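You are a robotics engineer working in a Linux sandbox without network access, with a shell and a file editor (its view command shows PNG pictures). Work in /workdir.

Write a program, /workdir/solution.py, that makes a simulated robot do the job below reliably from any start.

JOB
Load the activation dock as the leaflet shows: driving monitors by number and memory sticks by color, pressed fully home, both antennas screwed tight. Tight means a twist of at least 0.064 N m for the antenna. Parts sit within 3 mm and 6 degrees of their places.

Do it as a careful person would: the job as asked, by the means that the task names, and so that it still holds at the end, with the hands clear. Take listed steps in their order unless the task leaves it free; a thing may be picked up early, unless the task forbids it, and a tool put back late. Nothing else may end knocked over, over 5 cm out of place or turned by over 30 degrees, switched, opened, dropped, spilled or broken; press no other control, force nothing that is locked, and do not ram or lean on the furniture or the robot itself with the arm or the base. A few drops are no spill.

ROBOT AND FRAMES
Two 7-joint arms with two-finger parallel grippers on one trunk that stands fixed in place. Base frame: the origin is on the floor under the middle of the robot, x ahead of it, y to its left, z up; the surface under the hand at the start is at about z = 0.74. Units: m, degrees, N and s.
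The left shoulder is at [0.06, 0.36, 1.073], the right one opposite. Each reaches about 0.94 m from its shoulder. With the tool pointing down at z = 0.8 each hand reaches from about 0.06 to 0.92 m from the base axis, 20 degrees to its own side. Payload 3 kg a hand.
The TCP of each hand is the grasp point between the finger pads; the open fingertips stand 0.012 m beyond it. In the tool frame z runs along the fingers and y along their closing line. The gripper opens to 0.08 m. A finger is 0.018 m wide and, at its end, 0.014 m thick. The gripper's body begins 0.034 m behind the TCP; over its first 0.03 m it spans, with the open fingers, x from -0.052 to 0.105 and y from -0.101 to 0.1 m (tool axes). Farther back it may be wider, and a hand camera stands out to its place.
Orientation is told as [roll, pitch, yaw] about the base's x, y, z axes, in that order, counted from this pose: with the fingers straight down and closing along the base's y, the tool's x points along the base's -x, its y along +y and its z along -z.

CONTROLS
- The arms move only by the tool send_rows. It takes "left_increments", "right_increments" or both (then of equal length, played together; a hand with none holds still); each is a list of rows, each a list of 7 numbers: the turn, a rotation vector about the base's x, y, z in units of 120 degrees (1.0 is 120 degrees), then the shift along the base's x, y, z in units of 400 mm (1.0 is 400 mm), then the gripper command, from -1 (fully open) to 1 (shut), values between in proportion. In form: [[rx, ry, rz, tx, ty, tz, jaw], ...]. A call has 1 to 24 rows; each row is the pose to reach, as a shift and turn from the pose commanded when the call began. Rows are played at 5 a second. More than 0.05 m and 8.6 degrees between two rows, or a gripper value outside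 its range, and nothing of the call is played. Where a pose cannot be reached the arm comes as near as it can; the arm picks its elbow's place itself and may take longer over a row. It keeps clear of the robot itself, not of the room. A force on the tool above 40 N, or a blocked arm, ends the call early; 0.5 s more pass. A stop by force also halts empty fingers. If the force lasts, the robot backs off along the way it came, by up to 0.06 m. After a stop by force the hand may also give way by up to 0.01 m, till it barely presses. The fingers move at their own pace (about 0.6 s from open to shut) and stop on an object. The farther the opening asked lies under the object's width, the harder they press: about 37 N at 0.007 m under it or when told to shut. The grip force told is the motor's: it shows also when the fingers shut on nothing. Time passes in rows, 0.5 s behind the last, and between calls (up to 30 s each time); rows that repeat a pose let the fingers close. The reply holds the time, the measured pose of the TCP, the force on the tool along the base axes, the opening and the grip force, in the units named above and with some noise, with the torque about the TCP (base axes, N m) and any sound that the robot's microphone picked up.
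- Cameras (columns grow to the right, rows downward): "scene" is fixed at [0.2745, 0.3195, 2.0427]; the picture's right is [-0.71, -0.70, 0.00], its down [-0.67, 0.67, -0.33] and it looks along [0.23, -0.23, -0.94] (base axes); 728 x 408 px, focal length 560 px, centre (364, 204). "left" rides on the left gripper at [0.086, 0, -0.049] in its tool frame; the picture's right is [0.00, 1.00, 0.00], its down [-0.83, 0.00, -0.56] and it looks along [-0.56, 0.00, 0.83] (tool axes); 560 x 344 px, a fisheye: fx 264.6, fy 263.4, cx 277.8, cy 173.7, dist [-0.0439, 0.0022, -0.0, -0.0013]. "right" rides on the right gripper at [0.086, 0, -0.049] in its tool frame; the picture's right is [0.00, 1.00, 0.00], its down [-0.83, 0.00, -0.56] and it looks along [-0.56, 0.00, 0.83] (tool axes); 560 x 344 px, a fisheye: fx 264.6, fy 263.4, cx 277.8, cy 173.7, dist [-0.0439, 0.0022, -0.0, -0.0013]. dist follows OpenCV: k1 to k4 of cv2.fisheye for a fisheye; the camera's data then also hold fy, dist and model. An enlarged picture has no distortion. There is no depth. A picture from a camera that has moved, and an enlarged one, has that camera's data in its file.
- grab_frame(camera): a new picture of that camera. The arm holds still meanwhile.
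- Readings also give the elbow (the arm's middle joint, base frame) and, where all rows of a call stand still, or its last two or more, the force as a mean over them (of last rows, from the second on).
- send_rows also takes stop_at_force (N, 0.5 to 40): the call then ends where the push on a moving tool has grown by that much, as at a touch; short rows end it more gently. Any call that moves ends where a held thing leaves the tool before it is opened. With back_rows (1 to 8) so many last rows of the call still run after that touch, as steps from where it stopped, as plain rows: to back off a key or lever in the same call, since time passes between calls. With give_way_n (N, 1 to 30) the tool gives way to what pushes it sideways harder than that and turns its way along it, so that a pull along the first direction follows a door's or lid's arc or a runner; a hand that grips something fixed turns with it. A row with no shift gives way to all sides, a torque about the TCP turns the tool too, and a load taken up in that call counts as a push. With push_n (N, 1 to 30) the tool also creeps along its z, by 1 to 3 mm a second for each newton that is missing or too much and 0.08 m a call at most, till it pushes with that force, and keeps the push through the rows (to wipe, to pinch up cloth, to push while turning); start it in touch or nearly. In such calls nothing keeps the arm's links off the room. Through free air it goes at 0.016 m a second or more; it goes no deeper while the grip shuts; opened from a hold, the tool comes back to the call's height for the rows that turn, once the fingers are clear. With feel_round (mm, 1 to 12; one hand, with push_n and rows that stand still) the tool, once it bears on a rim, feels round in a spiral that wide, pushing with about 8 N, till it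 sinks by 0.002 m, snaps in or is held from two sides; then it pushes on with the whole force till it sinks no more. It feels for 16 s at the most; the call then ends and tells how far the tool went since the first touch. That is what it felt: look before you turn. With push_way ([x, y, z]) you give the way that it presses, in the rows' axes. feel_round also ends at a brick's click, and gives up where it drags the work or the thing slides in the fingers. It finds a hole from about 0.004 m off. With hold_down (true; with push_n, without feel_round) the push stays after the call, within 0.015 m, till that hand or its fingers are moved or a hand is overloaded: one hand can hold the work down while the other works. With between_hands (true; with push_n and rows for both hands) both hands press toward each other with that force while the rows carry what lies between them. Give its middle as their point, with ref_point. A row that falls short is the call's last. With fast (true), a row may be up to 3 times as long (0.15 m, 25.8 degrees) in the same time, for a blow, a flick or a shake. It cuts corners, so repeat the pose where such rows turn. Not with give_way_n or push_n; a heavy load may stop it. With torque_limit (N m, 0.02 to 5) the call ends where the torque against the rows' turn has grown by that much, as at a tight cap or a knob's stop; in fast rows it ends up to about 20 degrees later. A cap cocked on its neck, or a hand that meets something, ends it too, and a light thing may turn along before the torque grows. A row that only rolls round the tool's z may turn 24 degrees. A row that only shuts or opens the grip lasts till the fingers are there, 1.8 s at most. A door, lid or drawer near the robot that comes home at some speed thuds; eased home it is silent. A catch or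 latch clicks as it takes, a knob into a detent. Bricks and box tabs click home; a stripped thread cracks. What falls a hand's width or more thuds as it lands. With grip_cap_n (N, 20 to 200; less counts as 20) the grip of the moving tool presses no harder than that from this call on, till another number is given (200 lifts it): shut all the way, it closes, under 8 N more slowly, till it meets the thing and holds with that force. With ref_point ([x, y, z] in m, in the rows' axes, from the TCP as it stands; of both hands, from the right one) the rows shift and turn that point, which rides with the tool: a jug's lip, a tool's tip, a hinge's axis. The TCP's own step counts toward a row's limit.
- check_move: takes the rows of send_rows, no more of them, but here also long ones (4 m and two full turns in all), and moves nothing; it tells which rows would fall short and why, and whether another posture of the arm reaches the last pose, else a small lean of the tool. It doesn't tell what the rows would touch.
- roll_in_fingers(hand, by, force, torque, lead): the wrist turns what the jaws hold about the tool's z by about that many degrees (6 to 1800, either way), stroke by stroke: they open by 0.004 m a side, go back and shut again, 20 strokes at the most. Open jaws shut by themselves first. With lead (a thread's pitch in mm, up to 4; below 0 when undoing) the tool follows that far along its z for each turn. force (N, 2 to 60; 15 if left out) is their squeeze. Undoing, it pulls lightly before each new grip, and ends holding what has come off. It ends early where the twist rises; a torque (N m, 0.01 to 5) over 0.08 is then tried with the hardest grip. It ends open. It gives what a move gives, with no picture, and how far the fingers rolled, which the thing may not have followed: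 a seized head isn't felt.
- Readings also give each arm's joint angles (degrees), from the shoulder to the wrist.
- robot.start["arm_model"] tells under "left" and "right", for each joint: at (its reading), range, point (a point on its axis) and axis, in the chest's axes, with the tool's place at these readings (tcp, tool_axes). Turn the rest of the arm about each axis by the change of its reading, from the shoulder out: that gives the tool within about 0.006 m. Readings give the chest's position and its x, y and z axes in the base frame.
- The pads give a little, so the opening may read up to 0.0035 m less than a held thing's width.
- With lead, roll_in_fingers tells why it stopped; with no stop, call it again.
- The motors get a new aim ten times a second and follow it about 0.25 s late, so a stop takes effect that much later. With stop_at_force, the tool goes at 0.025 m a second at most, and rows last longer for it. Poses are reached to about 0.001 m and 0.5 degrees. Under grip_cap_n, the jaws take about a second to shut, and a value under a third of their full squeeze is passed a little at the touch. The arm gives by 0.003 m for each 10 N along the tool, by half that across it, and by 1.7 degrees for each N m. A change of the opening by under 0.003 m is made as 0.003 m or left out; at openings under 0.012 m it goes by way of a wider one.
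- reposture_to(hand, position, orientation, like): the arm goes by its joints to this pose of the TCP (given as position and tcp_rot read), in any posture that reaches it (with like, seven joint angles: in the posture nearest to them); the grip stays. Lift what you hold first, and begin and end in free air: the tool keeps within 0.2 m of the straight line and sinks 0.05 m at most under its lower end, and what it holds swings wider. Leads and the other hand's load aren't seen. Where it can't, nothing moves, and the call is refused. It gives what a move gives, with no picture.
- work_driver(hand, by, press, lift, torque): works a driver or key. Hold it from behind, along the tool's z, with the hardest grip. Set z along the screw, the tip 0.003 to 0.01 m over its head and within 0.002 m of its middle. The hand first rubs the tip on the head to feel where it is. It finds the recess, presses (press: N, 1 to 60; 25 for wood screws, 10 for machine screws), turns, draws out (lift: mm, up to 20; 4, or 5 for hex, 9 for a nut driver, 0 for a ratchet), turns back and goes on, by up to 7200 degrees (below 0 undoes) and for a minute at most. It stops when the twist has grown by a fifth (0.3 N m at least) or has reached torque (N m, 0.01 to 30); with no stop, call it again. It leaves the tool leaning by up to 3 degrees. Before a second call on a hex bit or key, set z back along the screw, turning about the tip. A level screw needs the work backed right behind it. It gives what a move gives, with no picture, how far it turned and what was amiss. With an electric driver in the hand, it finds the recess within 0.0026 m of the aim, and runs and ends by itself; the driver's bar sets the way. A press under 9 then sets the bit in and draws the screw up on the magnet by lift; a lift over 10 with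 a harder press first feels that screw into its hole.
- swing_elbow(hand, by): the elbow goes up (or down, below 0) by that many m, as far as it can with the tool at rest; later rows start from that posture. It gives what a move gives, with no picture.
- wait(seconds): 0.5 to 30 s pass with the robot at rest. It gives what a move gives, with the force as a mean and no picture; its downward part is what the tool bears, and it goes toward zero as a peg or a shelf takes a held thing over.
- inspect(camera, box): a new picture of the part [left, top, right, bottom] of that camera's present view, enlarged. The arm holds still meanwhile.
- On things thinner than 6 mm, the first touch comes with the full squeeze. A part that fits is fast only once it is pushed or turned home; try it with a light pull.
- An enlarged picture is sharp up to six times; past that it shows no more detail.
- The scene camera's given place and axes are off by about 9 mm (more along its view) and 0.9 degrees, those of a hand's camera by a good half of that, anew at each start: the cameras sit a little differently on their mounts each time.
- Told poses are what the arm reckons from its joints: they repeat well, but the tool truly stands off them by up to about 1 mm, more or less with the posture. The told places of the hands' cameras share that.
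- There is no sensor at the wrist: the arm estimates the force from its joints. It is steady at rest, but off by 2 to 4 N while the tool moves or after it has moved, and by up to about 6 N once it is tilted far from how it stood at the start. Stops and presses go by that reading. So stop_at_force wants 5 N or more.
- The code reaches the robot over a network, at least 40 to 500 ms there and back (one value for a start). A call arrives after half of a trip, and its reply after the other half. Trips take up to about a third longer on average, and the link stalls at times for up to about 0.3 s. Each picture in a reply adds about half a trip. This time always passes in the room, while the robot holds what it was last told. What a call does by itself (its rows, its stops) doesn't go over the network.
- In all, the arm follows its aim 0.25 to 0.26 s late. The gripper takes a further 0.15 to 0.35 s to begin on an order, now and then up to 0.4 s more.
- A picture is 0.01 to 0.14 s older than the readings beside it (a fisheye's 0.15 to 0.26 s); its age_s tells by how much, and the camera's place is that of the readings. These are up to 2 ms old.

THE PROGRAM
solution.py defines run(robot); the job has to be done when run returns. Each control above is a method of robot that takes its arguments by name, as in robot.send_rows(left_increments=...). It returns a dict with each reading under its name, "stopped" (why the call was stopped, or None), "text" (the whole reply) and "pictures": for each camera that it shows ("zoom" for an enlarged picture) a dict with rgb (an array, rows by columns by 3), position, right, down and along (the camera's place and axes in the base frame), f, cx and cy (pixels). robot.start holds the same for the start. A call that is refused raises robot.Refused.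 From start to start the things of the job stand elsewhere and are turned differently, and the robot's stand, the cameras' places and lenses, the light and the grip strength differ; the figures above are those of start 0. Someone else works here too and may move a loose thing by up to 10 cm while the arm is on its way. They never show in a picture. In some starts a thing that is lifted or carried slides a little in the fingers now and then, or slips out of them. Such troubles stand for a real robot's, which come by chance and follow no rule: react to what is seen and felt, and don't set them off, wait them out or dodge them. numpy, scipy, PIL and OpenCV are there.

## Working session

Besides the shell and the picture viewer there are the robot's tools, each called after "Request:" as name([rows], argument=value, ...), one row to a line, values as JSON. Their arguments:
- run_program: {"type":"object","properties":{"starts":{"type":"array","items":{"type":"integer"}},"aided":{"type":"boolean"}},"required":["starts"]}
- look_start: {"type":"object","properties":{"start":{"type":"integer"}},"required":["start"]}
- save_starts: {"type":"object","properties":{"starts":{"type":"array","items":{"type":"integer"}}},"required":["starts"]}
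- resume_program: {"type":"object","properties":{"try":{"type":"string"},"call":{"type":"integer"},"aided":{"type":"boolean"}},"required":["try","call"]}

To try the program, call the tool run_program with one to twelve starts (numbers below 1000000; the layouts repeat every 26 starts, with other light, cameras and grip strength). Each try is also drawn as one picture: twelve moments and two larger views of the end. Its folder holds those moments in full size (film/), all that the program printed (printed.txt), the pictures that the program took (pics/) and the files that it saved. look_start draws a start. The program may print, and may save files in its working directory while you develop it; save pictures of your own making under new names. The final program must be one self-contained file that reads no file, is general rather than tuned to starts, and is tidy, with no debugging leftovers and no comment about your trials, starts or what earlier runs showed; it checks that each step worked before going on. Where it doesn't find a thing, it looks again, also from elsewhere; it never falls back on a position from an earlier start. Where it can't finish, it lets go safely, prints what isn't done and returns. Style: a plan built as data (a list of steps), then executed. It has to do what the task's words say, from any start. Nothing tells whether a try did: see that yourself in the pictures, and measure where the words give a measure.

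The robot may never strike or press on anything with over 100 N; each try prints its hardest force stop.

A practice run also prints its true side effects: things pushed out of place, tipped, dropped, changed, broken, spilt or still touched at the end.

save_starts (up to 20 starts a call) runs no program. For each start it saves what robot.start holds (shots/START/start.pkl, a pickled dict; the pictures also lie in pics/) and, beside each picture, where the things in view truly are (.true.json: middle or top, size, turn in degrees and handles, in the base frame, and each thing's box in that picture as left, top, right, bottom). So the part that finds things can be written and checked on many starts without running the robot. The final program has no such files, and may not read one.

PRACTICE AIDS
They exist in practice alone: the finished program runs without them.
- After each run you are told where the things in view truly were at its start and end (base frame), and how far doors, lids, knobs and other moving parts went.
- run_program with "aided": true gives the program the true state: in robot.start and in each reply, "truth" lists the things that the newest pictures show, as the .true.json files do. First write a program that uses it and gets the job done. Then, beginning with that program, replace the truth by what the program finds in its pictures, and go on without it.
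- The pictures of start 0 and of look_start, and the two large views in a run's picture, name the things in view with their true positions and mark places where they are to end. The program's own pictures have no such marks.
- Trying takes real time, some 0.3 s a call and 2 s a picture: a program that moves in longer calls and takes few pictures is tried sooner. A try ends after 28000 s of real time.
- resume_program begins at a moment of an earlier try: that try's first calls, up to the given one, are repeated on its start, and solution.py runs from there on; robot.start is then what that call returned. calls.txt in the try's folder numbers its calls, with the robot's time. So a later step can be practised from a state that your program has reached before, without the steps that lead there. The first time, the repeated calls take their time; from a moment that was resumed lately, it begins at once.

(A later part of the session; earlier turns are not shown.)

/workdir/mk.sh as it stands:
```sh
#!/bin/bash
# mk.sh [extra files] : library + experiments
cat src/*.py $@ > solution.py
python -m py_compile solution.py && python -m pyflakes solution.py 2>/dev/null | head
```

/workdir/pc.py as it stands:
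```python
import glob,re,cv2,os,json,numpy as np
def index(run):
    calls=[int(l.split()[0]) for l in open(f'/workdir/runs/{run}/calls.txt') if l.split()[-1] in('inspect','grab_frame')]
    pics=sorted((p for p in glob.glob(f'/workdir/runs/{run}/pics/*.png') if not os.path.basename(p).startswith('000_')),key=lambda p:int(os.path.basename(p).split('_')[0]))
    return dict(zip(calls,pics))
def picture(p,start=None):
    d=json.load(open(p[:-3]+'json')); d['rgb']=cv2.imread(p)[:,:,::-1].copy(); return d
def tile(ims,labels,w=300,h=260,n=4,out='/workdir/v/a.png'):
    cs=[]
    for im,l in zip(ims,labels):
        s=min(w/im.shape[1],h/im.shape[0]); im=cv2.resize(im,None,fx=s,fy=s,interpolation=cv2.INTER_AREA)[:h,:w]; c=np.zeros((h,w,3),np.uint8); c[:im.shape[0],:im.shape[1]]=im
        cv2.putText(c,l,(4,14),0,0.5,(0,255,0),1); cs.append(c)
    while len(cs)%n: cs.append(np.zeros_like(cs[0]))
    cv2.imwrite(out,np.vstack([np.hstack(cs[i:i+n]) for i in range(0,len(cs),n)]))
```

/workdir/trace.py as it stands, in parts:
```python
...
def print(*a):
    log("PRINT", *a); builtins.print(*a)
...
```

Request:
run_program(starts=[174,175,176,177,178,179,180,181,182,183,184,185], aided=false)

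```text
start 174: the program ran to its end; ended at 1780 s after 768 calls; force stops 0; side effects: none; picture: runs/036_start174/film.png
truly, at the start (base frame, m): driving monitor middle [0.466, -0.094, 0.752], turned -80.0 degrees; driving monitor middle [0.761, 0.247, 0.752], turned 93.0 degrees; driving monitor middle [0.77, -0.024, 0.752], turned -19.0 degrees; driving monitor middle [0.456, 0.125, 0.752], turned -112.0 degrees; driving monitor middle [0.61, 0.274, 0.768], turned -87.0 degrees; driving monitor middle [0.657, -0.176, 0.768], turned -70.0 degrees; memory stick middle [0.643, -0.24, 0.773], turned -70.0 degrees; memory stick middle [0.572, 0.327, 0.773], turned -87.0 degrees; antenna middle [0.709, -0.216, 0.778], turned -70.0 degrees; antenna middle [0.641, 0.331, 0.778], turned -87.0 degrees; display sign middle [0.51, -0.445, 0.76], turned -96.0 degrees; plug-in holder middle [0.608, 0.296, 0.75], turned -87.0 degrees; umbrella canopy middle [0.66, -0.43, 0.768], turned -90.0 degrees; plug-in holder middle [0.665, -0.197, 0.75], turned -70.0 degrees; foot ring middle [0.47, -0.585, 0.745], turned -90.0 degrees
truly, at the end (base frame, m): driving monitor middle [0.666, 0.115, 0.782], turned -90.0 degrees; driving monitor middle [0.666, 0.045, 0.782], turned -90.0 degrees; driving monitor middle [0.666, -0.025, 0.782], turned -90.0 degrees; driving monitor middle [0.6, 0.115, 0.782], turned -90.0 degrees; driving monitor middle [0.6, 0.045, 0.782], turned -90.0 degrees; driving monitor middle [0.6, -0.025, 0.782], turned -90.0 degrees; memory stick middle [0.6, 0.173, 0.787], turned -90.0 degrees; memory stick middle [0.6, -0.083, 0.787], turned -90.0 degrees; antenna middle [0.676, -0.083, 0.807], turned -50.0 degrees; antenna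 middle [0.676, 0.173, 0.807], turned -76.0 degrees; display sign middle [0.51, -0.445, 0.76], turned -96.0 degrees; foot ring middle [0.47, -0.585, 0.745], turned -90.0 degrees; umbrella canopy middle [0.66, -0.43, 0.768], turned -90.0 degrees; display base middle [0.62, -0.645, 0.759], turned -90.0 degrees; plug-in holder middle [0.608, 0.296, 0.75], turned -87.0 degrees; display house middle [0.58, -0.82, 0.763], turned -75.0 degrees
a part slipped out of the left hand
the hand met something on its way down to the monitor 3
a part slipped out of the left hand
The dock is loaded.

start 175: the program ran to its end; ended at 1372 s after 618 calls; force stops 0; side effects: none; picture: runs/036_start175/film.png
truly, at the start (base frame, m): driving monitor middle [0.59, -0.089, 0.752], turned 157.0 degrees; driving monitor middle [0.83, 0.142, 0.752], turned -138.0 degrees; driving monitor middle [0.838, -0.206, 0.752], turned 61.0 degrees; driving monitor middle [0.586, 0.004, 0.752], turned 90.0 degrees; driving monitor middle [0.676, 0.162, 0.768], turned -91.0 degrees; driving monitor middle [0.772, -0.306, 0.768], turned -102.0 degrees; memory stick middle [0.726, -0.352, 0.773], turned -102.0 degrees; memory stick middle [0.642, 0.218, 0.773], turned -91.0 degrees; antenna middle [0.794, -0.367, 0.778], turned -102.0 degrees; antenna middle [0.712, 0.217, 0.778], turned -91.0 degrees; display sign middle [0.61, -0.545, 0.76], turned -96.0 degrees; plug-in holder middle [0.767, -0.327, 0.75], turned -102.0 degrees; umbrella canopy middle [0.76, -0.53, 0.768], turned -90.0 degrees
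truly, at the end (base frame, m): driving monitor middle [0.766, 0.015, 0.782], turned -90.0 degrees; driving monitor middle [0.766, -0.055, 0.782], turned -90.0 degrees; driving monitor middle [0.766, -0.125, 0.782], turned -90.0 degrees; driving monitor middle [0.7, 0.015, 0.782], turned -90.0 degrees; driving monitor middle [0.7, -0.055, 0.782], turned -90.0 degrees; driving monitor middle [0.7, -0.125, 0.782], turned -90.0 degrees; memory stick middle [0.7, 0.073, 0.787], turned -90.0 degrees; memory stick middle [0.7, -0.183, 0.787], turned -90.0 degrees; antenna middle [0.776, -0.183, 0.807], turned -87.0 degrees; antenna middle [0.776, 0.073, 0.807], turned -87.0 degrees; display sign middle [0.61, -0.545, 0.76], turned -96.0 degrees; foot ring middle [0.57, -0.685, 0.745], turned -90.0 degrees; umbrella canopy middle [0.76, -0.53, 0.768], turned -90.0 degrees
The dock is loaded.

start 176: the program ran to its end; ended at 1881 s after 785 calls; force stops 0; side effects: none; picture: runs/036_start176/film.png
truly, at the start (base frame, m): driving monitor middle [0.552, -0.018, 0.752], turned 58.0 degrees; driving monitor middle [0.842, 0.207, 0.752], turned 121.0 degrees; driving monitor middle [0.832, -0.237, 0.752], turned -136.0 degrees; driving monitor middle [0.576, 0.117, 0.752], turned -167.0 degrees; driving monitor middle [0.79, 0.194, 0.752], turned 72.0 degrees; driving monitor middle [0.64, -0.238, 0.768], turned -106.0 degrees; memory stick middle [0.591, -0.281, 0.773], turned -106.0 degrees; memory stick middle [0.64, 0.274, 0.773], turned -92.0 degrees; antenna middle [0.658, -0.301, 0.778], turned -106.0 degrees; antenna middle [0.71, 0.272, 0.778], turned -92.0 degrees; plug-in holder middle [0.674, 0.24, 0.75], turned -92.0 degrees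; plug-in holder middle [0.634, -0.259, 0.75], turned -106.0 degrees; display sign middle [0.61, -0.495, 0.76], turned -96.0 degrees
truly, at the end (base frame, m): driving monitor middle [0.766, 0.065, 0.782], turned -90.0 degrees; driving monitor middle [0.766, -0.005, 0.782], turned -90.0 degrees; driving monitor middle [0.766, -0.075, 0.782], turned -90.0 degrees; driving monitor middle [0.7, 0.065, 0.782], turned -90.0 degrees; driving monitor middle [0.7, -0.005, 0.782], turned -90.0 degrees; driving monitor middle [0.7, -0.075, 0.782], turned -90.0 degrees; memory stick middle [0.7, 0.122, 0.787], turned -90.0 degrees; memory stick middle [0.7, -0.133, 0.787], turned -90.0 degrees; antenna middle [0.776, -0.133, 0.807], turned -88.0 degrees; antenna middle [0.776, 0.123, 0.807], turned -103.0 degrees; display sign middle [0.61, -0.495, 0.76], turned -96.0 degrees; foot ring middle [0.57, -0.635, 0.745], turned -90.0 degrees; plug-in holder middle [0.634, -0.259, 0.75], turned -106.0 degrees; umbrella canopy middle [0.76, -0.48, 0.768], turned -90.0 degrees; display base middle [0.72, -0.695, 0.759], turned -90.0 degrees
the monitor 2 has moved
the monitor 2 is not where it was
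the left hand met something on its way down
send_rows was refused: row 4 steps farther than a row can; nothing moved
the left hand met something on its way down
the left hand met something on its way down
The dock is loaded.

start 177: the program ran to its end; ended at 1240 s after 567 calls; force stops 0; side effects: none; picture: runs/036_start177/film.png
truly, at the start (base frame, m): driving monitor middle [0.514, -0.111, 0.752], turned -2.0 degrees; driving monitor middle [0.773, 0.128, 0.755], turned -89.0 degrees; driving monitor middle [0.745, -0.245, 0.768], turned -95.0 degrees; driving monitor middle [0.518, 0.112, 0.752], turned 34.0 degrees; driving monitor middle [0.664, 0.207, 0.768], turned -93.0 degrees; driving monitor middle [0.681, -0.239, 0.768], turned -95.0 degrees; memory stick middle [0.641, -0.291, 0.773], turned -95.0 degrees; memory stick middle [0.632, 0.264, 0.773], turned -93.0 degrees; antenna middle [0.711, -0.297, 0.778], turned -95.0 degrees; antenna middle [0.702, 0.26, 0.778], turned -93.0 degrees; display sign middle [0.56, -0.495, 0.76], turned -96.0 degrees; umbrella canopy middle [0.71, -0.48, 0.768], turned -90.0 degrees; plug-in holder middle [0.665, 0.229, 0.75], turned -93.0 degrees; plug-in holder middle [0.679, -0.261, 0.75], turned -95.0 degrees; foot ring middle [0.52, -0.635, 0.745], turned -90.0 degrees; display base middle [0.67, -0.695, 0.759], turned -90.0 degrees
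truly, at the end (base frame, m): driving monitor middle [0.716, 0.065, 0.782], turned -90.0 degrees; driving monitor middle [0.716, -0.005, 0.782], turned -90.0 degrees; driving monitor middle [0.716, -0.075, 0.782], turned -90.0 degrees; driving monitor middle [0.65, 0.065, 0.782], turned -90.0 degrees; driving monitor middle [0.65, -0.005, 0.782], turned -90.0 degrees; driving monitor middle [0.65, -0.075, 0.782], turned -90.0 degrees; memory stick middle [0.65, 0.123, 0.787], turned -90.0 degrees; memory stick middle [0.65, -0.133, 0.787], turned -90.0 degrees; antenna middle [0.726, -0.133, 0.807], turned -80.0 degrees; antenna middle [0.726, 0.123, 0.807], turned -88.0 degrees; display sign middle [0.56, -0.495, 0.76], turned -96.0 degrees; foot ring middle [0.52, -0.635, 0.745], turned -90.0 degrees; umbrella canopy middle [0.71, -0.48, 0.768], turned -90.0 degrees; display base middle [0.67, -0.695, 0.759], turned -90.0 degrees; plug-in holder middle [0.679, -0.261, 0.75], turned -95.0 degrees
The dock is loaded.

start 178: the program ran to its end; ended at 1386 s after 576 calls; force stops 0; side effects: none; picture: runs/036_start178/film.png
truly, at the start (base frame, m): driving monitor middle [0.576, -0.176, 0.752], turned 143.0 degrees; driving monitor middle [0.833, 0.126, 0.768], turned 89.0 degrees; driving monitor middle [0.787, -0.334, 0.768], turned -124.0 degrees; driving monitor middle [0.599, 0.199, 0.752], turned 43.0 degrees; driving monitor middle [0.768, 0.127, 0.768], turned -91.0 degrees; driving monitor middle [0.734, -0.297, 0.768], turned -124.0 degrees; memory stick middle [0.674, -0.323, 0.773], turned -124.0 degrees; memory stick middle [0.734, 0.182, 0.773], turned -91.0 degrees; antenna middle [0.731, -0.363, 0.778],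 turned -124.0 degrees; antenna middle [0.804, 0.181, 0.778], turned -91.0 degrees; display sign middle [0.61, -0.545, 0.76], turned -96.0 degrees; plug-in holder middle [0.721, -0.316, 0.75], turned -124.0 degrees; umbrella canopy middle [0.76, -0.53, 0.768], turned -90.0 degrees; foot ring middle [0.57, -0.685, 0.745], turned -90.0 degrees
truly, at the end (base frame, m): driving monitor middle [0.766, 0.015, 0.782], turned -90.0 degrees; driving monitor middle [0.766, -0.055, 0.782], turned -90.0 degrees; driving monitor middle [0.766, -0.125, 0.782], turned -90.0 degrees; driving monitor middle [0.7, 0.015, 0.782], turned -90.0 degrees; driving monitor middle [0.7, -0.055, 0.782], turned -90.0 degrees; driving monitor middle [0.7, -0.125, 0.782], turned -90.0 degrees; memory stick middle [0.7, 0.073, 0.787], turned -90.0 degrees; memory stick middle [0.7, -0.183, 0.787], turned -90.0 degrees; antenna middle [0.776, -0.183, 0.807], turned -111.0 degrees; antenna middle [0.776, 0.073, 0.807], turned -99.0 degrees; display sign middle [0.61, -0.545, 0.76], turned -96.0 degrees; foot ring middle [0.57, -0.685, 0.745], turned -90.0 degrees; umbrella canopy middle [0.76, -0.53, 0.768], turned -90.0 degrees; plug-in holder middle [0.721, -0.315, 0.75], turned -125.0 degrees
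The dock is loaded.

start 179: the program ran to its end; ended at 1469 s after 661 calls; force stops 0; side effects: none; picture: runs/036_start179/film.png
truly, at the start (base frame, m): driving monitor middle [0.549, -0.098, 0.752], turned -80.0 degrees; driving monitor middle [0.779, 0.283, 0.752], turned 123.0 degrees; driving monitor middle [0.836, -0.191, 0.768], turned -95.0 degrees; driving monitor middle [0.57, 0.109, 0.76], turned -177.0 degrees; driving monitor middle [0.663, 0.284, 0.768], turned -90.0 degrees; driving monitor middle [0.628, -0.013, 0.76], turned 17.0 degrees; memory stick middle [0.731, -0.237, 0.773], turned -95.0 degrees; memory stick middle [0.628, 0.339, 0.773], turned -90.0 degrees; antenna middle [0.801, -0.243, 0.778], turned -95.0 degrees; antenna middle [0.698, 0.339, 0.778], turned -90.0 degrees; display sign middle [0.61, -0.445, 0.76], turned -96.0 degrees; plug-in holder middle [0.663, 0.306, 0.75], turned -90.0 degrees; umbrella canopy middle [0.76, -0.43, 0.768], turned -90.0 degrees; plug-in holder middle [0.769, -0.207, 0.75], turned -95.0 degrees; foot ring middle [0.57, -0.585, 0.745], turned -90.0 degrees
truly, at the end (base frame, m): driving monitor middle [0.766, 0.115, 0.782], turned -90.0 degrees; driving monitor middle [0.766, 0.045, 0.782], turned -90.0 degrees; driving monitor middle [0.766, -0.025, 0.782], turned -90.0 degrees; driving monitor middle [0.7, 0.115, 0.782], turned -90.0 degrees; driving monitor middle [0.7, 0.045, 0.782], turned -90.0 degrees; driving monitor middle [0.7, -0.025, 0.782], turned -90.0 degrees; memory stick middle [0.7, 0.173, 0.787], turned -90.0 degrees; memory stick middle [0.7, -0.083, 0.787], turned -90.0 degrees; antenna middle [0.776, -0.083, 0.807], turned -102.0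 degrees; antenna middle [0.776, 0.173, 0.807], turned -97.0 degrees; foot ring middle [0.57, -0.585, 0.745], turned -90.0 degrees; display sign middle [0.61, -0.445, 0.76], turned -96.0 degrees; plug-in holder middle [0.663, 0.306, 0.75], turned -90.0 degrees; display base middle [0.72, -0.645, 0.759], turned -90.0 degrees; umbrella canopy middle [0.76, -0.43, 0.768], turned -90.0 degrees
a part slipped out of the right hand
a part slipped out of the left hand
The dock is loaded.

start 180: the program ran to its end; ended at 1690 s after 780 calls; force stops 0; side effects: none; picture: runs/036_start180/film.png
truly, at the start (base frame, m): driving monitor middle [0.575, -0.052, 0.752], turned 70.0 degrees; driving monitor middle [0.821, 0.25, 0.752], turned -64.0 degrees; driving monitor middle [0.777, -0.156, 0.752], turned -153.0 degrees; driving monitor middle [0.551, 0.206, 0.752], turned 151.0 degrees; driving monitor middle [0.736, 0.322, 0.768], turned -85.0 degrees; driving monitor middle [0.657, -0.166, 0.768], turned -68.0 degrees; memory stick middle [0.645, -0.23, 0.773], turned -68.0 degrees; memory stick middle [0.697, 0.374, 0.773], turned -85.0 degrees; antenna middle [0.71, -0.205, 0.778], turned -68.0 degrees; antenna middle [0.767, 0.379, 0.778], turned -85.0 degrees; plug-in holder middle [0.665, -0.187, 0.75], turned -68.0 degrees; display sign middle [0.61, -0.395, 0.76], turned -96.0 degrees; umbrella canopy middle [0.76, -0.38, 0.768], turned -90.0 degrees; plug-in holder middle [0.735, 0.343, 0.75], turned -85.0 degrees; foot ring middle [0.57, -0.535, 0.745], turned -90.0 degrees
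truly, at the end (base frame, m): driving monitor middle [0.766, 0.165, 0.782], turned -90.0 degrees; driving monitor middle [0.766, 0.095, 0.782], turned -90.0 degrees; driving monitor middle [0.766, 0.025, 0.782], turned -91.0 degrees; driving monitor middle [0.7, 0.165, 0.782], turned -90.0 degrees; driving monitor middle [0.7, 0.095, 0.782], turned -90.0 degrees; driving monitor middle [0.7, 0.025, 0.782], turned -90.0 degrees; memory stick middle [0.7, 0.223, 0.787], turned -90.0 degrees; memory stick middle [0.7, -0.033, 0.787], turned -90.0 degrees; antenna middle [0.776, -0.033, 0.807], turned -8.0 degrees; antenna middle [0.776, 0.223, 0.807], turned -84.0 degrees; foot ring middle [0.57, -0.535, 0.745], turned -90.0 degrees; display sign middle [0.61, -0.395, 0.76], turned -96.0 degrees; display base middle [0.72, -0.595, 0.759], turned -90.0 degrees; display car middle [0.59, -0.805, 0.755], turned -82.0 degrees; umbrella canopy middle [0.76, -0.38, 0.768], turned -90.0 degrees; plug-in holder middle [0.735, 0.343, 0.75], turned -85.0 degrees
The dock is loaded.

start 181: the program ran to its end; ended at 1302 s after 571 calls; force stops 0; side effects: none; picture: runs/036_start181/film.png
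truly, at the start (base frame, m): driving monitor middle [0.529, -0.045, 0.753], turned 71.0 degrees; driving monitor middle [0.614, 0.21, 0.76], turned 175.0 degrees; driving monitor middle [0.749, -0.17, 0.752], turned 126.0 degrees; driving monitor middle [0.461, 0.178, 0.752], turned 69.0 degrees; driving monitor middle [0.637, 0.284, 0.768], turned -93.0 degrees; driving monitor middle [0.605, -0.147, 0.768], turned -88.0 degrees; memory stick middle [0.572, -0.204, 0.773], turned -88.0 degrees; memory stick middle [0.605, 0.341, 0.773], turned -93.0 degrees; antenna middle [0.641, -0.201, 0.778], turned -88.0 degrees; antenna middle [0.674, 0.338, 0.778], turned -93.0 degrees; display sign middle [0.51, -0.445, 0.76], turned -96.0 degrees; umbrella canopy middle [0.66, -0.43, 0.768], turned -90.0 degrees; plug-in holder middle [0.605, -0.169, 0.75], turned -88.0 degrees; plug-in holder middle [0.638, 0.306, 0.75], turned -93.0 degrees; foot ring middle [0.47, -0.585, 0.745], turned -90.0 degrees; leaflet middle [0.927, 0.017, 0.873], turned -81.0 degrees
truly, at the end (base frame, m): driving monitor middle [0.666, 0.115, 0.782], turned -90.0 degrees; driving monitor middle [0.666, 0.045, 0.782], turned -90.0 degrees; driving monitor middle [0.666, -0.025, 0.782], turned -90.0 degrees; driving monitor middle [0.6, 0.115, 0.782], turned -90.0 degrees; driving monitor middle [0.6, 0.045, 0.782], turned -90.0 degrees; driving monitor middle [0.6, -0.025, 0.782], turned -90.0 degrees; memory stick middle [0.6, 0.173, 0.787], turned -89.0 degrees; memory stick middle [0.6, -0.083, 0.787], turned -90.0 degrees; antenna middle [0.676, -0.083, 0.807], turned -78.0 degrees; antenna middle [0.676, 0.173, 0.807], turned -102.0 degrees; display sign middle [0.51, -0.445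, 0.76], turned -96.0 degrees; foot ring middle [0.47, -0.585, 0.745], turned -90.0 degrees; umbrella canopy middle [0.66, -0.43, 0.768], turned -90.0 degrees; display base middle [0.62, -0.645, 0.759], turned -90.0 degrees; plug-in holder middle [0.638, 0.306, 0.75], turned -93.0 degrees; display house middle [0.58, -0.82, 0.763], turned -75.0 degrees
The dock is loaded.

start 182: the program ran to its end; ended at 1486 s after 636 calls; force stops 0; side effects: none; picture: runs/036_start182/film.png
truly, at the start (base frame, m): driving monitor middle [0.519, -0.167, 0.768], turned -64.0 degrees; driving monitor middle [0.798, 0.289, 0.752], turned 58.0 degrees; driving monitor middle [0.783, -0.124, 0.752], turned -27.0 degrees; driving monitor middle [0.491, 0.158, 0.752], turned -8.0 degrees; driving monitor middle [0.632, 0.324, 0.768], turned -84.0 degrees; driving monitor middle [0.578, -0.139, 0.768], turned -64.0 degrees; memory stick middle [0.57, -0.204, 0.773], turned -64.0 degrees; memory stick middle [0.591, 0.375, 0.773], turned -84.0 degrees; antenna middle [0.633, -0.173, 0.778], turned -64.0 degrees; antenna middle [0.66, 0.383, 0.778], turned -84.0 degrees; display sign middle [0.56, -0.395, 0.76], turned -96.0 degrees; plug-in holder middle [0.587, -0.159, 0.75], turned -64.0 degrees; plug-in holder middle [0.629, 0.346, 0.75], turned -84.0 degrees; umbrella canopy middle [0.71, -0.38, 0.768], turned -90.0 degrees; foot ring middle [0.52, -0.535, 0.745], turned -90.0 degrees; display base middle [0.67, -0.595, 0.759], turned -90.0 degrees
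truly, at the end (base frame, m): driving monitor middle [0.716, 0.165, 0.782], turned -90.0 degrees; driving monitor middle [0.716, 0.095, 0.782], turned -90.0 degrees; driving monitor middle [0.716, 0.025, 0.782], turned -90.0 degrees; driving monitor middle [0.65, 0.165, 0.782], turned -90.0 degrees; driving monitor middle [0.65, 0.095, 0.782], turned -90.0 degrees; driving monitor middle [0.65, 0.025, 0.782], turned -90.0 degrees; memory stick middle [0.65, 0.223, 0.787], turned -90.0 degrees; memory stick middle [0.65, -0.033, 0.787], turned -90.0 degrees; antenna middle [0.726, -0.033, 0.807], turned -51.0 degrees; antenna middle [0.726, 0.223, 0.807], turned -97.0 degrees; foot ring middle [0.52, -0.535, 0.745], turned -90.0 degrees; display sign middle [0.56, -0.395, 0.76], turned -96.0 degrees; plug-in holder middle [0.629, 0.346, 0.75], turned -84.0 degrees; display base middle [0.67, -0.595, 0.759], turned -90.0 degrees; umbrella canopy middle [0.71, -0.38, 0.768], turned -90.0 degrees; display car middle [0.54, -0.805, 0.755], turned -82.0 degrees
a part slipped out of the left hand
The dock is loaded.

start 183: the program ran to its end; ended at 1605 s after 743 calls; force stops 0; side effects: none; picture: runs/036_start183/film.png
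truly, at the start (base frame, m): driving monitor middle [0.622, -0.169, 0.752], turned -74.0 degrees; driving monitor middle [0.799, 0.162, 0.768], turned 88.0 degrees; driving monitor middle [0.757, -0.326, 0.752], turned 104.0 degrees; driving monitor middle [0.55, 0.073, 0.752], turned 15.0 degrees; driving monitor middle [0.734, 0.164, 0.768], turned -92.0 degrees; driving monitor middle [0.599, -0.275, 0.768], turned -98.0 degrees; memory stick middle [0.557, -0.325, 0.773], turned -98.0 degrees; memory stick middle [0.701, 0.221, 0.773], turned -92.0 degrees; antenna middle [0.626, -0.335, 0.778], turned -98.0 degrees; antenna middle [0.771, 0.218, 0.778], turned -92.0 degrees; plug-in holder middle [0.735, 0.186, 0.75], turned -92.0 degrees; plug-in holder middle [0.596, -0.297, 0.75], turned -98.0 degrees; leaflet middle [0.971, 0.016, 0.873], turned -95.0 degrees; display sign middle [0.61, -0.545, 0.76], turned -96.0 degrees
truly, at the end (base frame, m): driving monitor middle [0.766, 0.015, 0.782], turned -90.0 degrees; driving monitor middle [0.766, -0.055, 0.782], turned -90.0 degrees; driving monitor middle [0.766, -0.125, 0.782], turned -90.0 degrees; driving monitor middle [0.7, 0.015, 0.782], turned -90.0 degrees; driving monitor middle [0.7, -0.055, 0.782], turned -90.0 degrees; driving monitor middle [0.7, -0.125, 0.782], turned -90.0 degrees; memory stick middle [0.7, 0.073, 0.787], turned -90.0 degrees; memory stick middle [0.7, -0.183, 0.787], turned -90.0 degrees; antenna middle [0.776, -0.183, 0.807], turned -75.0 degrees; antenna middle [0.776, 0.073, 0.807], turned -102.0 degrees; display sign middle [0.61, -0.545, 0.76], turned -96.0 degrees; foot ring middle [0.57, -0.685, 0.745], turned -90.0 degrees; plug-in holder middle [0.596, -0.297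, 0.75], turned -98.0 degrees; umbrella canopy middle [0.76, -0.53, 0.768], turned -90.0 degrees
the left arm finds no way there
a part slipped out of the right hand
a part slipped out of the right hand
The dock is loaded.

start 184: the program ran to its end; ended at 1384 s after 616 calls; force stops 0; side effects: none; picture: runs/036_start184/film.png
truly, at the start (base frame, m): driving monitor middle [0.515, -0.037, 0.752], turned 107.0 degrees; driving monitor middle [0.79, 0.261, 0.768], turned 92.0 degrees; driving monitor middle [0.788, 0.033, 0.752], turned 72.0 degrees; driving monitor middle [0.58, 0.229, 0.752], turned 24.0 degrees; driving monitor middle [0.726, 0.259, 0.768], turned -88.0 degrees; driving monitor middle [0.643, -0.216, 0.768], turned -87.0 degrees; memory stick middle [0.611, -0.273, 0.773], turned -87.0 degrees; memory stick middle [0.688, 0.312, 0.773], turned -88.0 degrees; antenna middle [0.681, -0.269, 0.778], turned -87.0 degrees; antenna middle [0.758, 0.315, 0.778], turned -88.0 degrees; plug-in holder middle [0.645, -0.238, 0.75], turned -87.0 degrees; plug-in holder middle [0.725, 0.281, 0.75], turned -88.0 degrees; display sign middle [0.56, -0.445, 0.76], turned -96.0 degrees; umbrella canopy middle [0.71, -0.43, 0.768], turned -90.0 degrees
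truly, at the end (base frame, m): driving monitor middle [0.716, 0.115, 0.782], turned -90.0 degrees; driving monitor middle [0.716, 0.045, 0.782], turned -90.0 degrees; driving monitor middle [0.716, -0.025, 0.782], turned -90.0 degrees; driving monitor middle [0.65, 0.115, 0.782], turned -90.0 degrees; driving monitor middle [0.65, 0.045, 0.782], turned -90.0 degrees; driving monitor middle [0.65, -0.025, 0.782], turned -90.0 degrees; memory stick middle [0.65, 0.173, 0.787], turned -90.0 degrees; memory stick middle [0.65, -0.083, 0.787], turned -90.0 degrees; antenna middle [0.726, -0.083, 0.807], turned -64.0 degrees; antenna middle [0.726, 0.173, 0.807], turned -87.0 degrees; display sign middle [0.56, -0.445, 0.76], turned -96.0 degrees; foot ring middle [0.52, -0.585, 0.745], turned -90.0 degrees; umbrella canopy middle [0.71, -0.43, 0.768], turned -90.0 degrees; display base middle [0.67, -0.645, 0.759], turned -90.0 degrees; plug-in holder middle [0.645, -0.238, 0.75], turned -87.0 degrees
the monitor 3 has moved
The dock is loaded.

start 185: the program ran to its end; ended at 2158 s after 1048 calls; force stops 0; side effects: none; picture: runs/036_start185/film.png
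truly, at the start (base frame, m): driving monitor middle [0.649, -0.072, 0.752], turned -158.0 degrees; driving monitor middle [0.841, 0.273, 0.768], turned 86.0 degrees; driving monitor middle [0.88, -0.127, 0.752], turned -166.0 degrees; driving monitor middle [0.591, 0.263, 0.752], turned -43.0 degrees; driving monitor middle [0.776, 0.278, 0.768], turned -94.0 degrees; driving monitor middle [0.702, -0.187, 0.768], turned -119.0 degrees; memory stick middle [0.644, -0.218, 0.773], turned -119.0 degrees; memory stick middle [0.745, 0.335, 0.773], turned -94.0 degrees; antenna middle [0.705, -0.252, 0.778], turned -119.0 degrees; antenna middle [0.815, 0.33, 0.778], turned -94.0 degrees; plug-in holder middle [0.778, 0.299, 0.75], turned -94.0 degrees; plug-in holder middle [0.691, -0.206, 0.75], turned -119.0 degrees; display sign middle [0.66, -0.445, 0.76], turned -96.0 degrees; umbrella canopy middle [0.81, -0.43, 0.768], turned -90.0 degrees
truly, at the end (base frame, m): driving monitor middle [0.816, 0.115, 0.782], turned -90.0 degrees; driving monitor middle [0.816, 0.045, 0.782], turned -91.0 degrees; driving monitor middle [0.816, -0.025, 0.782], turned -90.0 degrees; driving monitor middle [0.75, 0.115, 0.782], turned -90.0 degrees; driving monitor middle [0.75, 0.045, 0.782], turned -90.0 degrees; driving monitor middle [0.75, -0.025, 0.782], turned -90.0 degrees; memory stick middle [0.75, 0.173, 0.787], turned -90.0 degrees; memory stick middle [0.75, -0.083, 0.787], turned -90.0 degrees; antenna middle [0.826, -0.083, 0.807], turned -53.0 degrees; antenna middle [0.826, 0.173, 0.807], turned -96.0 degrees; foot ring middle [0.62, -0.585, 0.745], turned -90.0 degrees; display sign middle [0.66, -0.445, 0.76], turned -96.0 degrees
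The dock is loaded.
```

```bash
cd /workdir && ls runs/036_start176 runs/036_start176/film | head -40; sed -n 1,6p runs/036_start176/calls.txt; python - <<'E'
import cv2,numpy as np
from pc import tile
ims=[cv2.imread(f'runs/036_start{s}/film.png')[620:980,0:640] for s in range(174,186)]
tile(ims,[str(s) for s in range(174,186)],w=640,h=360,n=3)
E
```

```text
runs/036_start176:
calls.txt
film
film.png
pics
printed.txt
solution.py

runs/036_start176/film:
00_0s.png
01_33s.png
02_102s.png
03_173s.png
04_281s.png
05_427s.png
06_611s.png
07_845s.png
08_1102s.png
09_1433s.png
10_1679s.png
11_1881s.png
1 3.2 s send_rows
2 5.7 s send_rows
3 5.8 s grab_frame
4 8.7 s send_rows
5 9.5 s send_rows
6 9.7 s grab_frame
```

View /workdir/v/a.png

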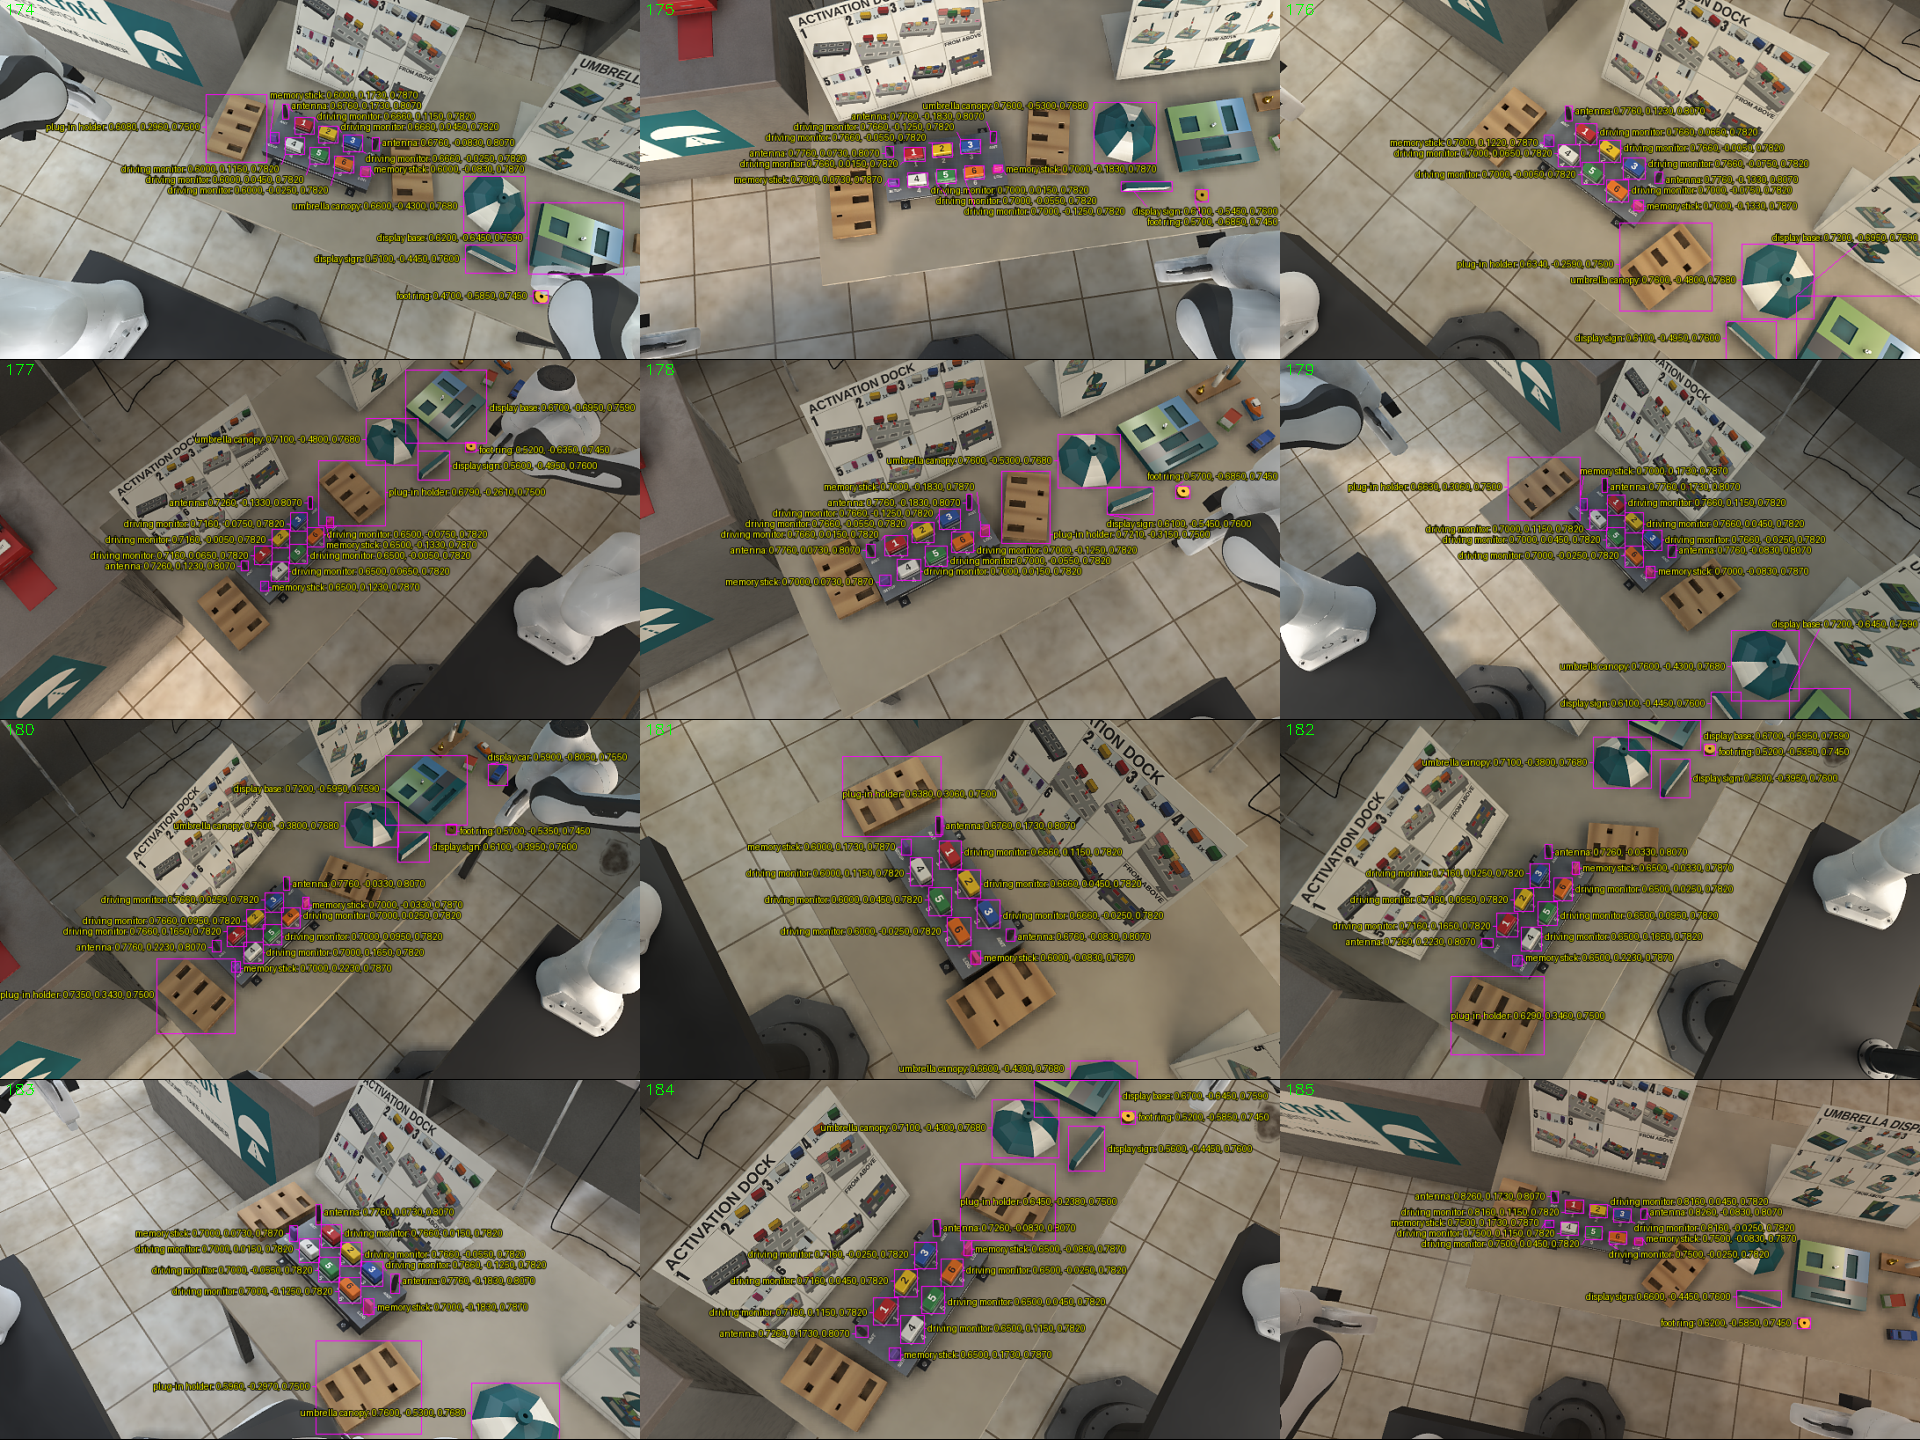

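```bash
cd /workdir && ./mk.sh trace.py && cat runs/036_start176/printed.txt && python -c "
from pc import *
I=index('036_start176')
T={int(l.split()[0]):l.split()[1] for l in open('runs/036_start176/calls.txt')}
print([(k,T[k],I[k].split('_')[-1][0]) for k in I if 90<k<420])
"
```

```text
the monitor 2 has moved
the monitor 2 is not where it was
the left hand met something on its way down
send_rows was refused: row 4 steps farther than a row can; nothing moved
the left hand met something on its way down
the left hand met something on its way down
The dock is loaded.
[(91, '174.4', 'z'), (93, '178.6', 'z'), (95, '183.7', 'z'), (97, '189.1', 'z'), (99, '220.5', 'z'), (103, '225.9', 'z'), (106, '233.3', 'z'), (111, '241.0', 'l'), (113, '243.9', 'l'), (115, '248.4', 'l'), (117, '252.9', 'l'), (119, '256.1', 'l'), (121, '260.6', 'l'), (125, '268.8', 'r'), (127, '271.7', 'r'), (130, '276.2', 'r'), (132, '280.6', 'r'), (134, '283.8', 'r'), (136, '288.2', 'r'), (140, '309.5', 'z'), (143, '316.6', 'z'), (159, '355.9', 'z'), (162, '363.4', 'z'), (172, '396.0', 'z'), (175, '403.2', 'z'), (188, '444.1', 'l'), (190, '447.0', 'l'), (192, '451.3', 'l'), (194, '455.8', 'l'), (196, '458.9', 'l'), (198, '463.4', 'l'), (202, '472.4', 'r'), (204, '475.3', 'r'), (206, '479.6', 'r'), (208, '484.1', 'r'), (211, '487.7', 'r'), (213, '492.2', 'r'), (216, '504.5', 'z'), (219, '512.2', 'z'), (228, '547.4', 'z'), (230, '552.7', 'z'), (232, '579.2', 'z'), (246, '600.6', 'z'), (249, '607.4', 'z'), (255, '621.5', 'z'), (266, '643.1', 'z'), (270, '650.0', 'z'), (273, '660.7', 'z'), (280, '673.6', 'z'), (281, '674.5', 'z'), (295, '695.2', 'z'), (297, '700.0', 'z'), (299, '704.0', 'z'), (301, '708.2', 'z'), (305, '721.7', 'z'), (322, '748.4', 'z'), (324, '753.1', 'z'), (326, '760.1', 'z'), (335, '774.5',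 'z'), (336, '775.2', 'z'), (352, '798.2', 'z'), (354, '803.0', 'z'), (356, '806.6', 'z'), (358, '811.4', 'z'), (361, '820.9', 'z'), (373, '845.1', 'z'), (377, '852.2', 'z'), (381, '866.5', 'z'), (390, '878.4', 'z'), (391, '879.1', 'z'), (408, '907.9', 'z'), (410, '912.6', 'z'), (412, '916.7', 'z'), (414, '920.8', 'z'), (416, '924.5', 'z')]
```

Request:
run_program(starts=[176,174,183], aided=true)

```text
start 176: the program ran to its end; ended at 1386 s after 600 calls; force stops 0; side effects: none; picture: runs/037_start176/film.png
truly, at the start (base frame, m): driving monitor middle [0.552, -0.018, 0.752], turned 58.0 degrees; driving monitor middle [0.842, 0.207, 0.752], turned 121.0 degrees; driving monitor middle [0.832, -0.237, 0.752], turned -136.0 degrees; driving monitor middle [0.576, 0.117, 0.752], turned -167.0 degrees; driving monitor middle [0.79, 0.194, 0.752], turned 72.0 degrees; driving monitor middle [0.64, -0.238, 0.768], turned -106.0 degrees; memory stick middle [0.591, -0.281, 0.773], turned -106.0 degrees; memory stick middle [0.64, 0.274, 0.773], turned -92.0 degrees; antenna middle [0.658, -0.301, 0.778], turned -106.0 degrees; antenna middle [0.71, 0.272, 0.778], turned -92.0 degrees; plug-in holder middle [0.674, 0.24, 0.75], turned -92.0 degrees; plug-in holder middle [0.634, -0.259, 0.75], turned -106.0 degrees; display sign middle [0.61, -0.495, 0.76], turned -96.0 degrees
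truly, at the end (base frame, m): driving monitor middle [0.765, 0.065, 0.783], turned -90.0 degrees; driving monitor middle [0.766, -0.005, 0.782], turned -90.0 degrees; driving monitor middle [0.766, -0.075, 0.782], turned -90.0 degrees; driving monitor middle [0.7, 0.065, 0.782], turned -90.0 degrees; driving monitor middle [0.7, -0.005, 0.782], turned -90.0 degrees; driving monitor middle [0.7, -0.075, 0.782], turned -90.0 degrees; memory stick middle [0.7, 0.123, 0.787], turned -89.0 degrees; memory stick middle [0.7, -0.133, 0.787], turned -90.0 degrees; antenna middle [0.776, -0.133, 0.807], turned -88.0 degrees; antenna middle [0.776, 0.123, 0.807], turned -91.0 degrees; display sign middle [0.61, -0.495, 0.76], turned -96.0 degrees; foot ring middle [0.57, -0.635, 0.745], turned -90.0 degrees; plug-in holder middle [0.634, -0.259, 0.75], turned -106.0 degrees; umbrella canopy middle [0.76, -0.48, 0.768], turned -90.0 degrees; display base middle [0.72, -0.695, 0.759], turned -90.0 degrees
The dock is loaded.

start 174: the program ran to its end; ended at 1394 s after 609 calls; force stops 0; side effects: none; picture: runs/037_start174/film.png
truly, at the start (base frame, m): driving monitor middle [0.466, -0.094, 0.752], turned -80.0 degrees; driving monitor middle [0.761, 0.247, 0.752], turned 93.0 degrees; driving monitor middle [0.77, -0.024, 0.752], turned -19.0 degrees; driving monitor middle [0.456, 0.125, 0.752], turned -112.0 degrees; driving monitor middle [0.61, 0.274, 0.768], turned -87.0 degrees; driving monitor middle [0.657, -0.176, 0.768], turned -70.0 degrees; memory stick middle [0.643, -0.24, 0.773], turned -70.0 degrees; memory stick middle [0.572, 0.327, 0.773], turned -87.0 degrees; antenna middle [0.709, -0.216, 0.778], turned -70.0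 degrees; antenna middle [0.641, 0.331, 0.778], turned -87.0 degrees; display sign middle [0.51, -0.445, 0.76], turned -96.0 degrees; plug-in holder middle [0.608, 0.296, 0.75], turned -87.0 degrees; umbrella canopy middle [0.66, -0.43, 0.768], turned -90.0 degrees; plug-in holder middle [0.665, -0.197, 0.75], turned -70.0 degrees; foot ring middle [0.47, -0.585, 0.745], turned -90.0 degrees
truly, at the end (base frame, m): driving monitor middle [0.666, 0.115, 0.782], turned -90.0 degrees; driving monitor middle [0.666, 0.045, 0.782], turned -90.0 degrees; driving monitor middle [0.666, -0.025, 0.782], turned -90.0 degrees; driving monitor middle [0.6, 0.115, 0.782], turned -89.0 degrees; driving monitor middle [0.6, 0.045, 0.782], turned -90.0 degrees; driving monitor middle [0.6, -0.025, 0.782], turned -90.0 degrees; memory stick middle [0.6, 0.173, 0.787], turned -90.0 degrees; memory stick middle [0.6, -0.083, 0.787], turned -90.0 degrees; antenna middle [0.676, -0.083, 0.807], turned -43.0 degrees; antenna middle [0.676, 0.173, 0.807], turned -94.0 degrees; display sign middle [0.51, -0.445, 0.76], turned -96.0 degrees; foot ring middle [0.47, -0.585, 0.745], turned -90.0 degrees; umbrella canopy middle [0.66, -0.43, 0.768], turned -90.0 degrees; display base middle [0.62, -0.645, 0.759], turned -90.0 degrees; plug-in holder middle [0.608, 0.296, 0.75], turned -87.0 degrees; display house middle [0.58, -0.82, 0.763], turned -75.0 degrees
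The dock is loaded.

start 183: the program ran to its end; ended at 1336 s after 600 calls; force stops 0; side effects: none; picture: runs/037_start183/film.png
truly, at the start (base frame, m): driving monitor middle [0.622, -0.169, 0.752], turned -74.0 degrees; driving monitor middle [0.799, 0.162, 0.768], turned 88.0 degrees; driving monitor middle [0.757, -0.326, 0.752], turned 104.0 degrees; driving monitor middle [0.55, 0.073, 0.752], turned 15.0 degrees; driving monitor middle [0.734, 0.164, 0.768], turned -92.0 degrees; driving monitor middle [0.599, -0.275, 0.768], turned -98.0 degrees; memory stick middle [0.557, -0.325, 0.773], turned -98.0 degrees; memory stick middle [0.701, 0.221, 0.773], turned -92.0 degrees; antenna middle [0.626, -0.335, 0.778], turned -98.0 degrees; antenna middle [0.771, 0.218, 0.778], turned -92.0 degrees; plug-in holder middle [0.735, 0.186, 0.75], turned -92.0 degrees; plug-in holder middle [0.596, -0.297, 0.75], turned -98.0 degrees; leaflet middle [0.971, 0.016, 0.873], turned -95.0 degrees; display sign middle [0.61, -0.545, 0.76], turned -96.0 degrees
truly, at the end (base frame, m): driving monitor middle [0.766, 0.015, 0.782], turned -90.0 degrees; driving monitor middle [0.766, -0.055, 0.782], turned -90.0 degrees; driving monitor middle [0.766, -0.125, 0.782], turned -90.0 degrees; driving monitor middle [0.7, 0.015, 0.782], turned -90.0 degrees; driving monitor middle [0.7, -0.055, 0.782], turned -90.0 degrees; driving monitor middle [0.7, -0.125, 0.782], turned -91.0 degrees; memory stick middle [0.7, 0.073, 0.787], turned -90.0 degrees; memory stick middle [0.7, -0.183, 0.787], turned -90.0 degrees; antenna middle [0.776, -0.183, 0.807], turned -90.0 degrees; antenna middle [0.776, 0.073, 0.807], turned -87.0 degrees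; display sign middle [0.61, -0.545, 0.76], turned -96.0 degrees; foot ring middle [0.57, -0.685, 0.745], turned -90.0 degrees; plug-in holder middle [0.596, -0.297, 0.75], turned -98.0 degrees; umbrella canopy middle [0.76, -0.53, 0.768], turned -90.0 degrees
the left arm finds no way there
The dock is loaded.
```

```bash
cd /workdir && python -c "
from pc import *
I=index('036_start176')
ks=[95,97,99,103,106,140,143,159,162,172,175,216,219,228,230,232,246,249]
tile([cv2.imread(I[k]) for k in ks],[str(k) for k in ks],w=300,h=280,n=6)
"; sed -n 138,250p runs/036_start176/calls.txt | awk '{printf "%s:%s:%s ", $1,$2,substr($4,1,3)}'; echo; grep -B8 -A6 "finds no way" runs/037_start183/trace.txt | cut -c1-220
```

```text
138:307.7:sen 139:309.4:sen 140:309.5:ins 141:315.2:sen 142:316.4:sen 143:316.6:ins 144:332.4:sen 145:338.1:sen 146:339.4:sen 147:340.2:sen 148:341.1:sen 149:341.9:sen 150:343.4:sen 151:344.9:sen 152:346.4:sen 153:347.8:sen 154:348.7:sen 155:350.2:sen 156:352.3:rep 157:353.9:sen 158:355.8:sen 159:355.9:ins 160:361.6:sen 161:363.2:sen 162:363.4:ins 163:378.1:sen 164:383.9:sen 165:385.9:sen 166:386.7:sen 167:388.3:sen 168:389.7:sen 169:391.1:sen 170:394.2:sen 171:395.9:sen 172:396.0:ins 173:401.7:sen 174:403.1:sen 175:403.2:ins 176:421.0:sen 177:426.7:sen 178:427.9:sen 179:428.8:sen 180:429.6:sen 181:430.5:sen 182:432.2:sen 183:433.8:sen 184:435.6:sen 185:441.1:sen 186:442.1:sen 187:444.0:sen 188:444.1:gra 189:446.9:sen 190:447.0:gra 191:451.2:sen 192:451.3:gra 193:455.7:sen 194:455.8:gra 195:458.8:sen 196:458.9:gra 197:463.3:sen 198:463.4:gra 199:467.9:sen 200:471.4:sen 201:472.3:sen 202:472.4:gra 203:475.2:sen 204:475.3:gra 205:479.4:sen 206:479.6:gra 207:484.0:sen 208:484.1:gra 209:486.3:rep 210:487.5:sen 211:487.7:gra 212:492.1:sen 213:492.2:gra 214:500.1:sen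 215:504.4:sen 216:504.5:ins 217:510.2:sen 218:512.0:sen 219:512.2:ins 220:527.9:sen 221:530.9:sen 222:532.4:sen 223:534.0:sen 224:535.4:sen 225:541.3:sen 226:542.9:sen 227:547.2:sen 228:547.4:ins 229:552.6:sen 230:552.7:ins 231:579.0:sen 232:579.2:ins 233:580.8:sen 234:581.6:sen 235:582.5:sen 236:583.3:sen 237:585.2:sen 238:586.9:sen 239:588.3:sen 240:592.0:sen 241:594.0:sen 242:595.1:sen 243:596.6:sen 244:599.4:sen 245:600.5:sen 246:600.6:ins 247:606.2:sen 248:607.2:sen 249:607.4:ins 250:610.6:sen 
[230 c114] choose l c=6.4 w=24/38 pick=[-91.9  24. ] place=[90.1 24. ] goal=[765.9 -54.7 782. ] at=[ 3.   0.  14.5] cpu0
[241 c121]       l {'stop_at_force': 7.0} p=[798.7 163.9 782.9] ang=[-92.2  24.3   0.3] F=[ 0.2 -0.8 -2.2] Mz=0.070 w=38.1  
[247 c126]       REFUSED reposture_to was refused: it found no way there; nothing moved
[247 c127]       REFUSED reposture_to was refused: it found no way there; nothing moved
[248 c129]       REFUSED reposture_to was refused: it found no way there; nothing moved
[248 c130]       REFUSED reposture_to was refused: it found no way there; nothing moved
[250 c132]       REFUSED reposture_to was refused: it found no way there; nothing moved
[250 c133]       REFUSED reposture_to was refused: it found no way there; nothing moved
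[250 c133] PRINT the left arm finds no way there
[257 c135]       l {'stop_at_force': 7.0} p=[543.1 205.8 775.2] ang=[-119.8   23.7    0.2] F=[ 0.7 -1.4 -1.4] Mz=-0.020 w=24.0 stopped in row 2 (left hand): the force on the tool changed by as much 
[270 c142] examine monitor 2 l a=0.89 [541.9 203.7 760.4] err=[-0.1 -0.3  0.4] tilt=0.0/0 misfit=[342.  -21.6 150.2] cpu1
[270 c142] choose r c=2.5 w=46/60 pick=[150.3  -8. ] place=[ 0.1 -8. ] goal=[765.9 -54.7 782. ] at=[-0.   0.  17.5] cpu1
[288 c151]       r {'stop_at_force': 7.0} p=[540.7 204.9 776.9] ang=[150.4  -8.    0. ] F=[-0.7 -0.7  1.9] Mz=0.220 w=60.0  
[297 c156]   grip a=1 d=[0.7 0.2 3.3] [-0. -0.  0.] w=45.2 err=[-0.1  0.1  0.5] tilt=0.1/1 nominal err=[ 0.2 -0.1  3.9] tilt=0.1/1
[297 c157] look_at_dock [-0.1  0.1  0.1] cpu0
```

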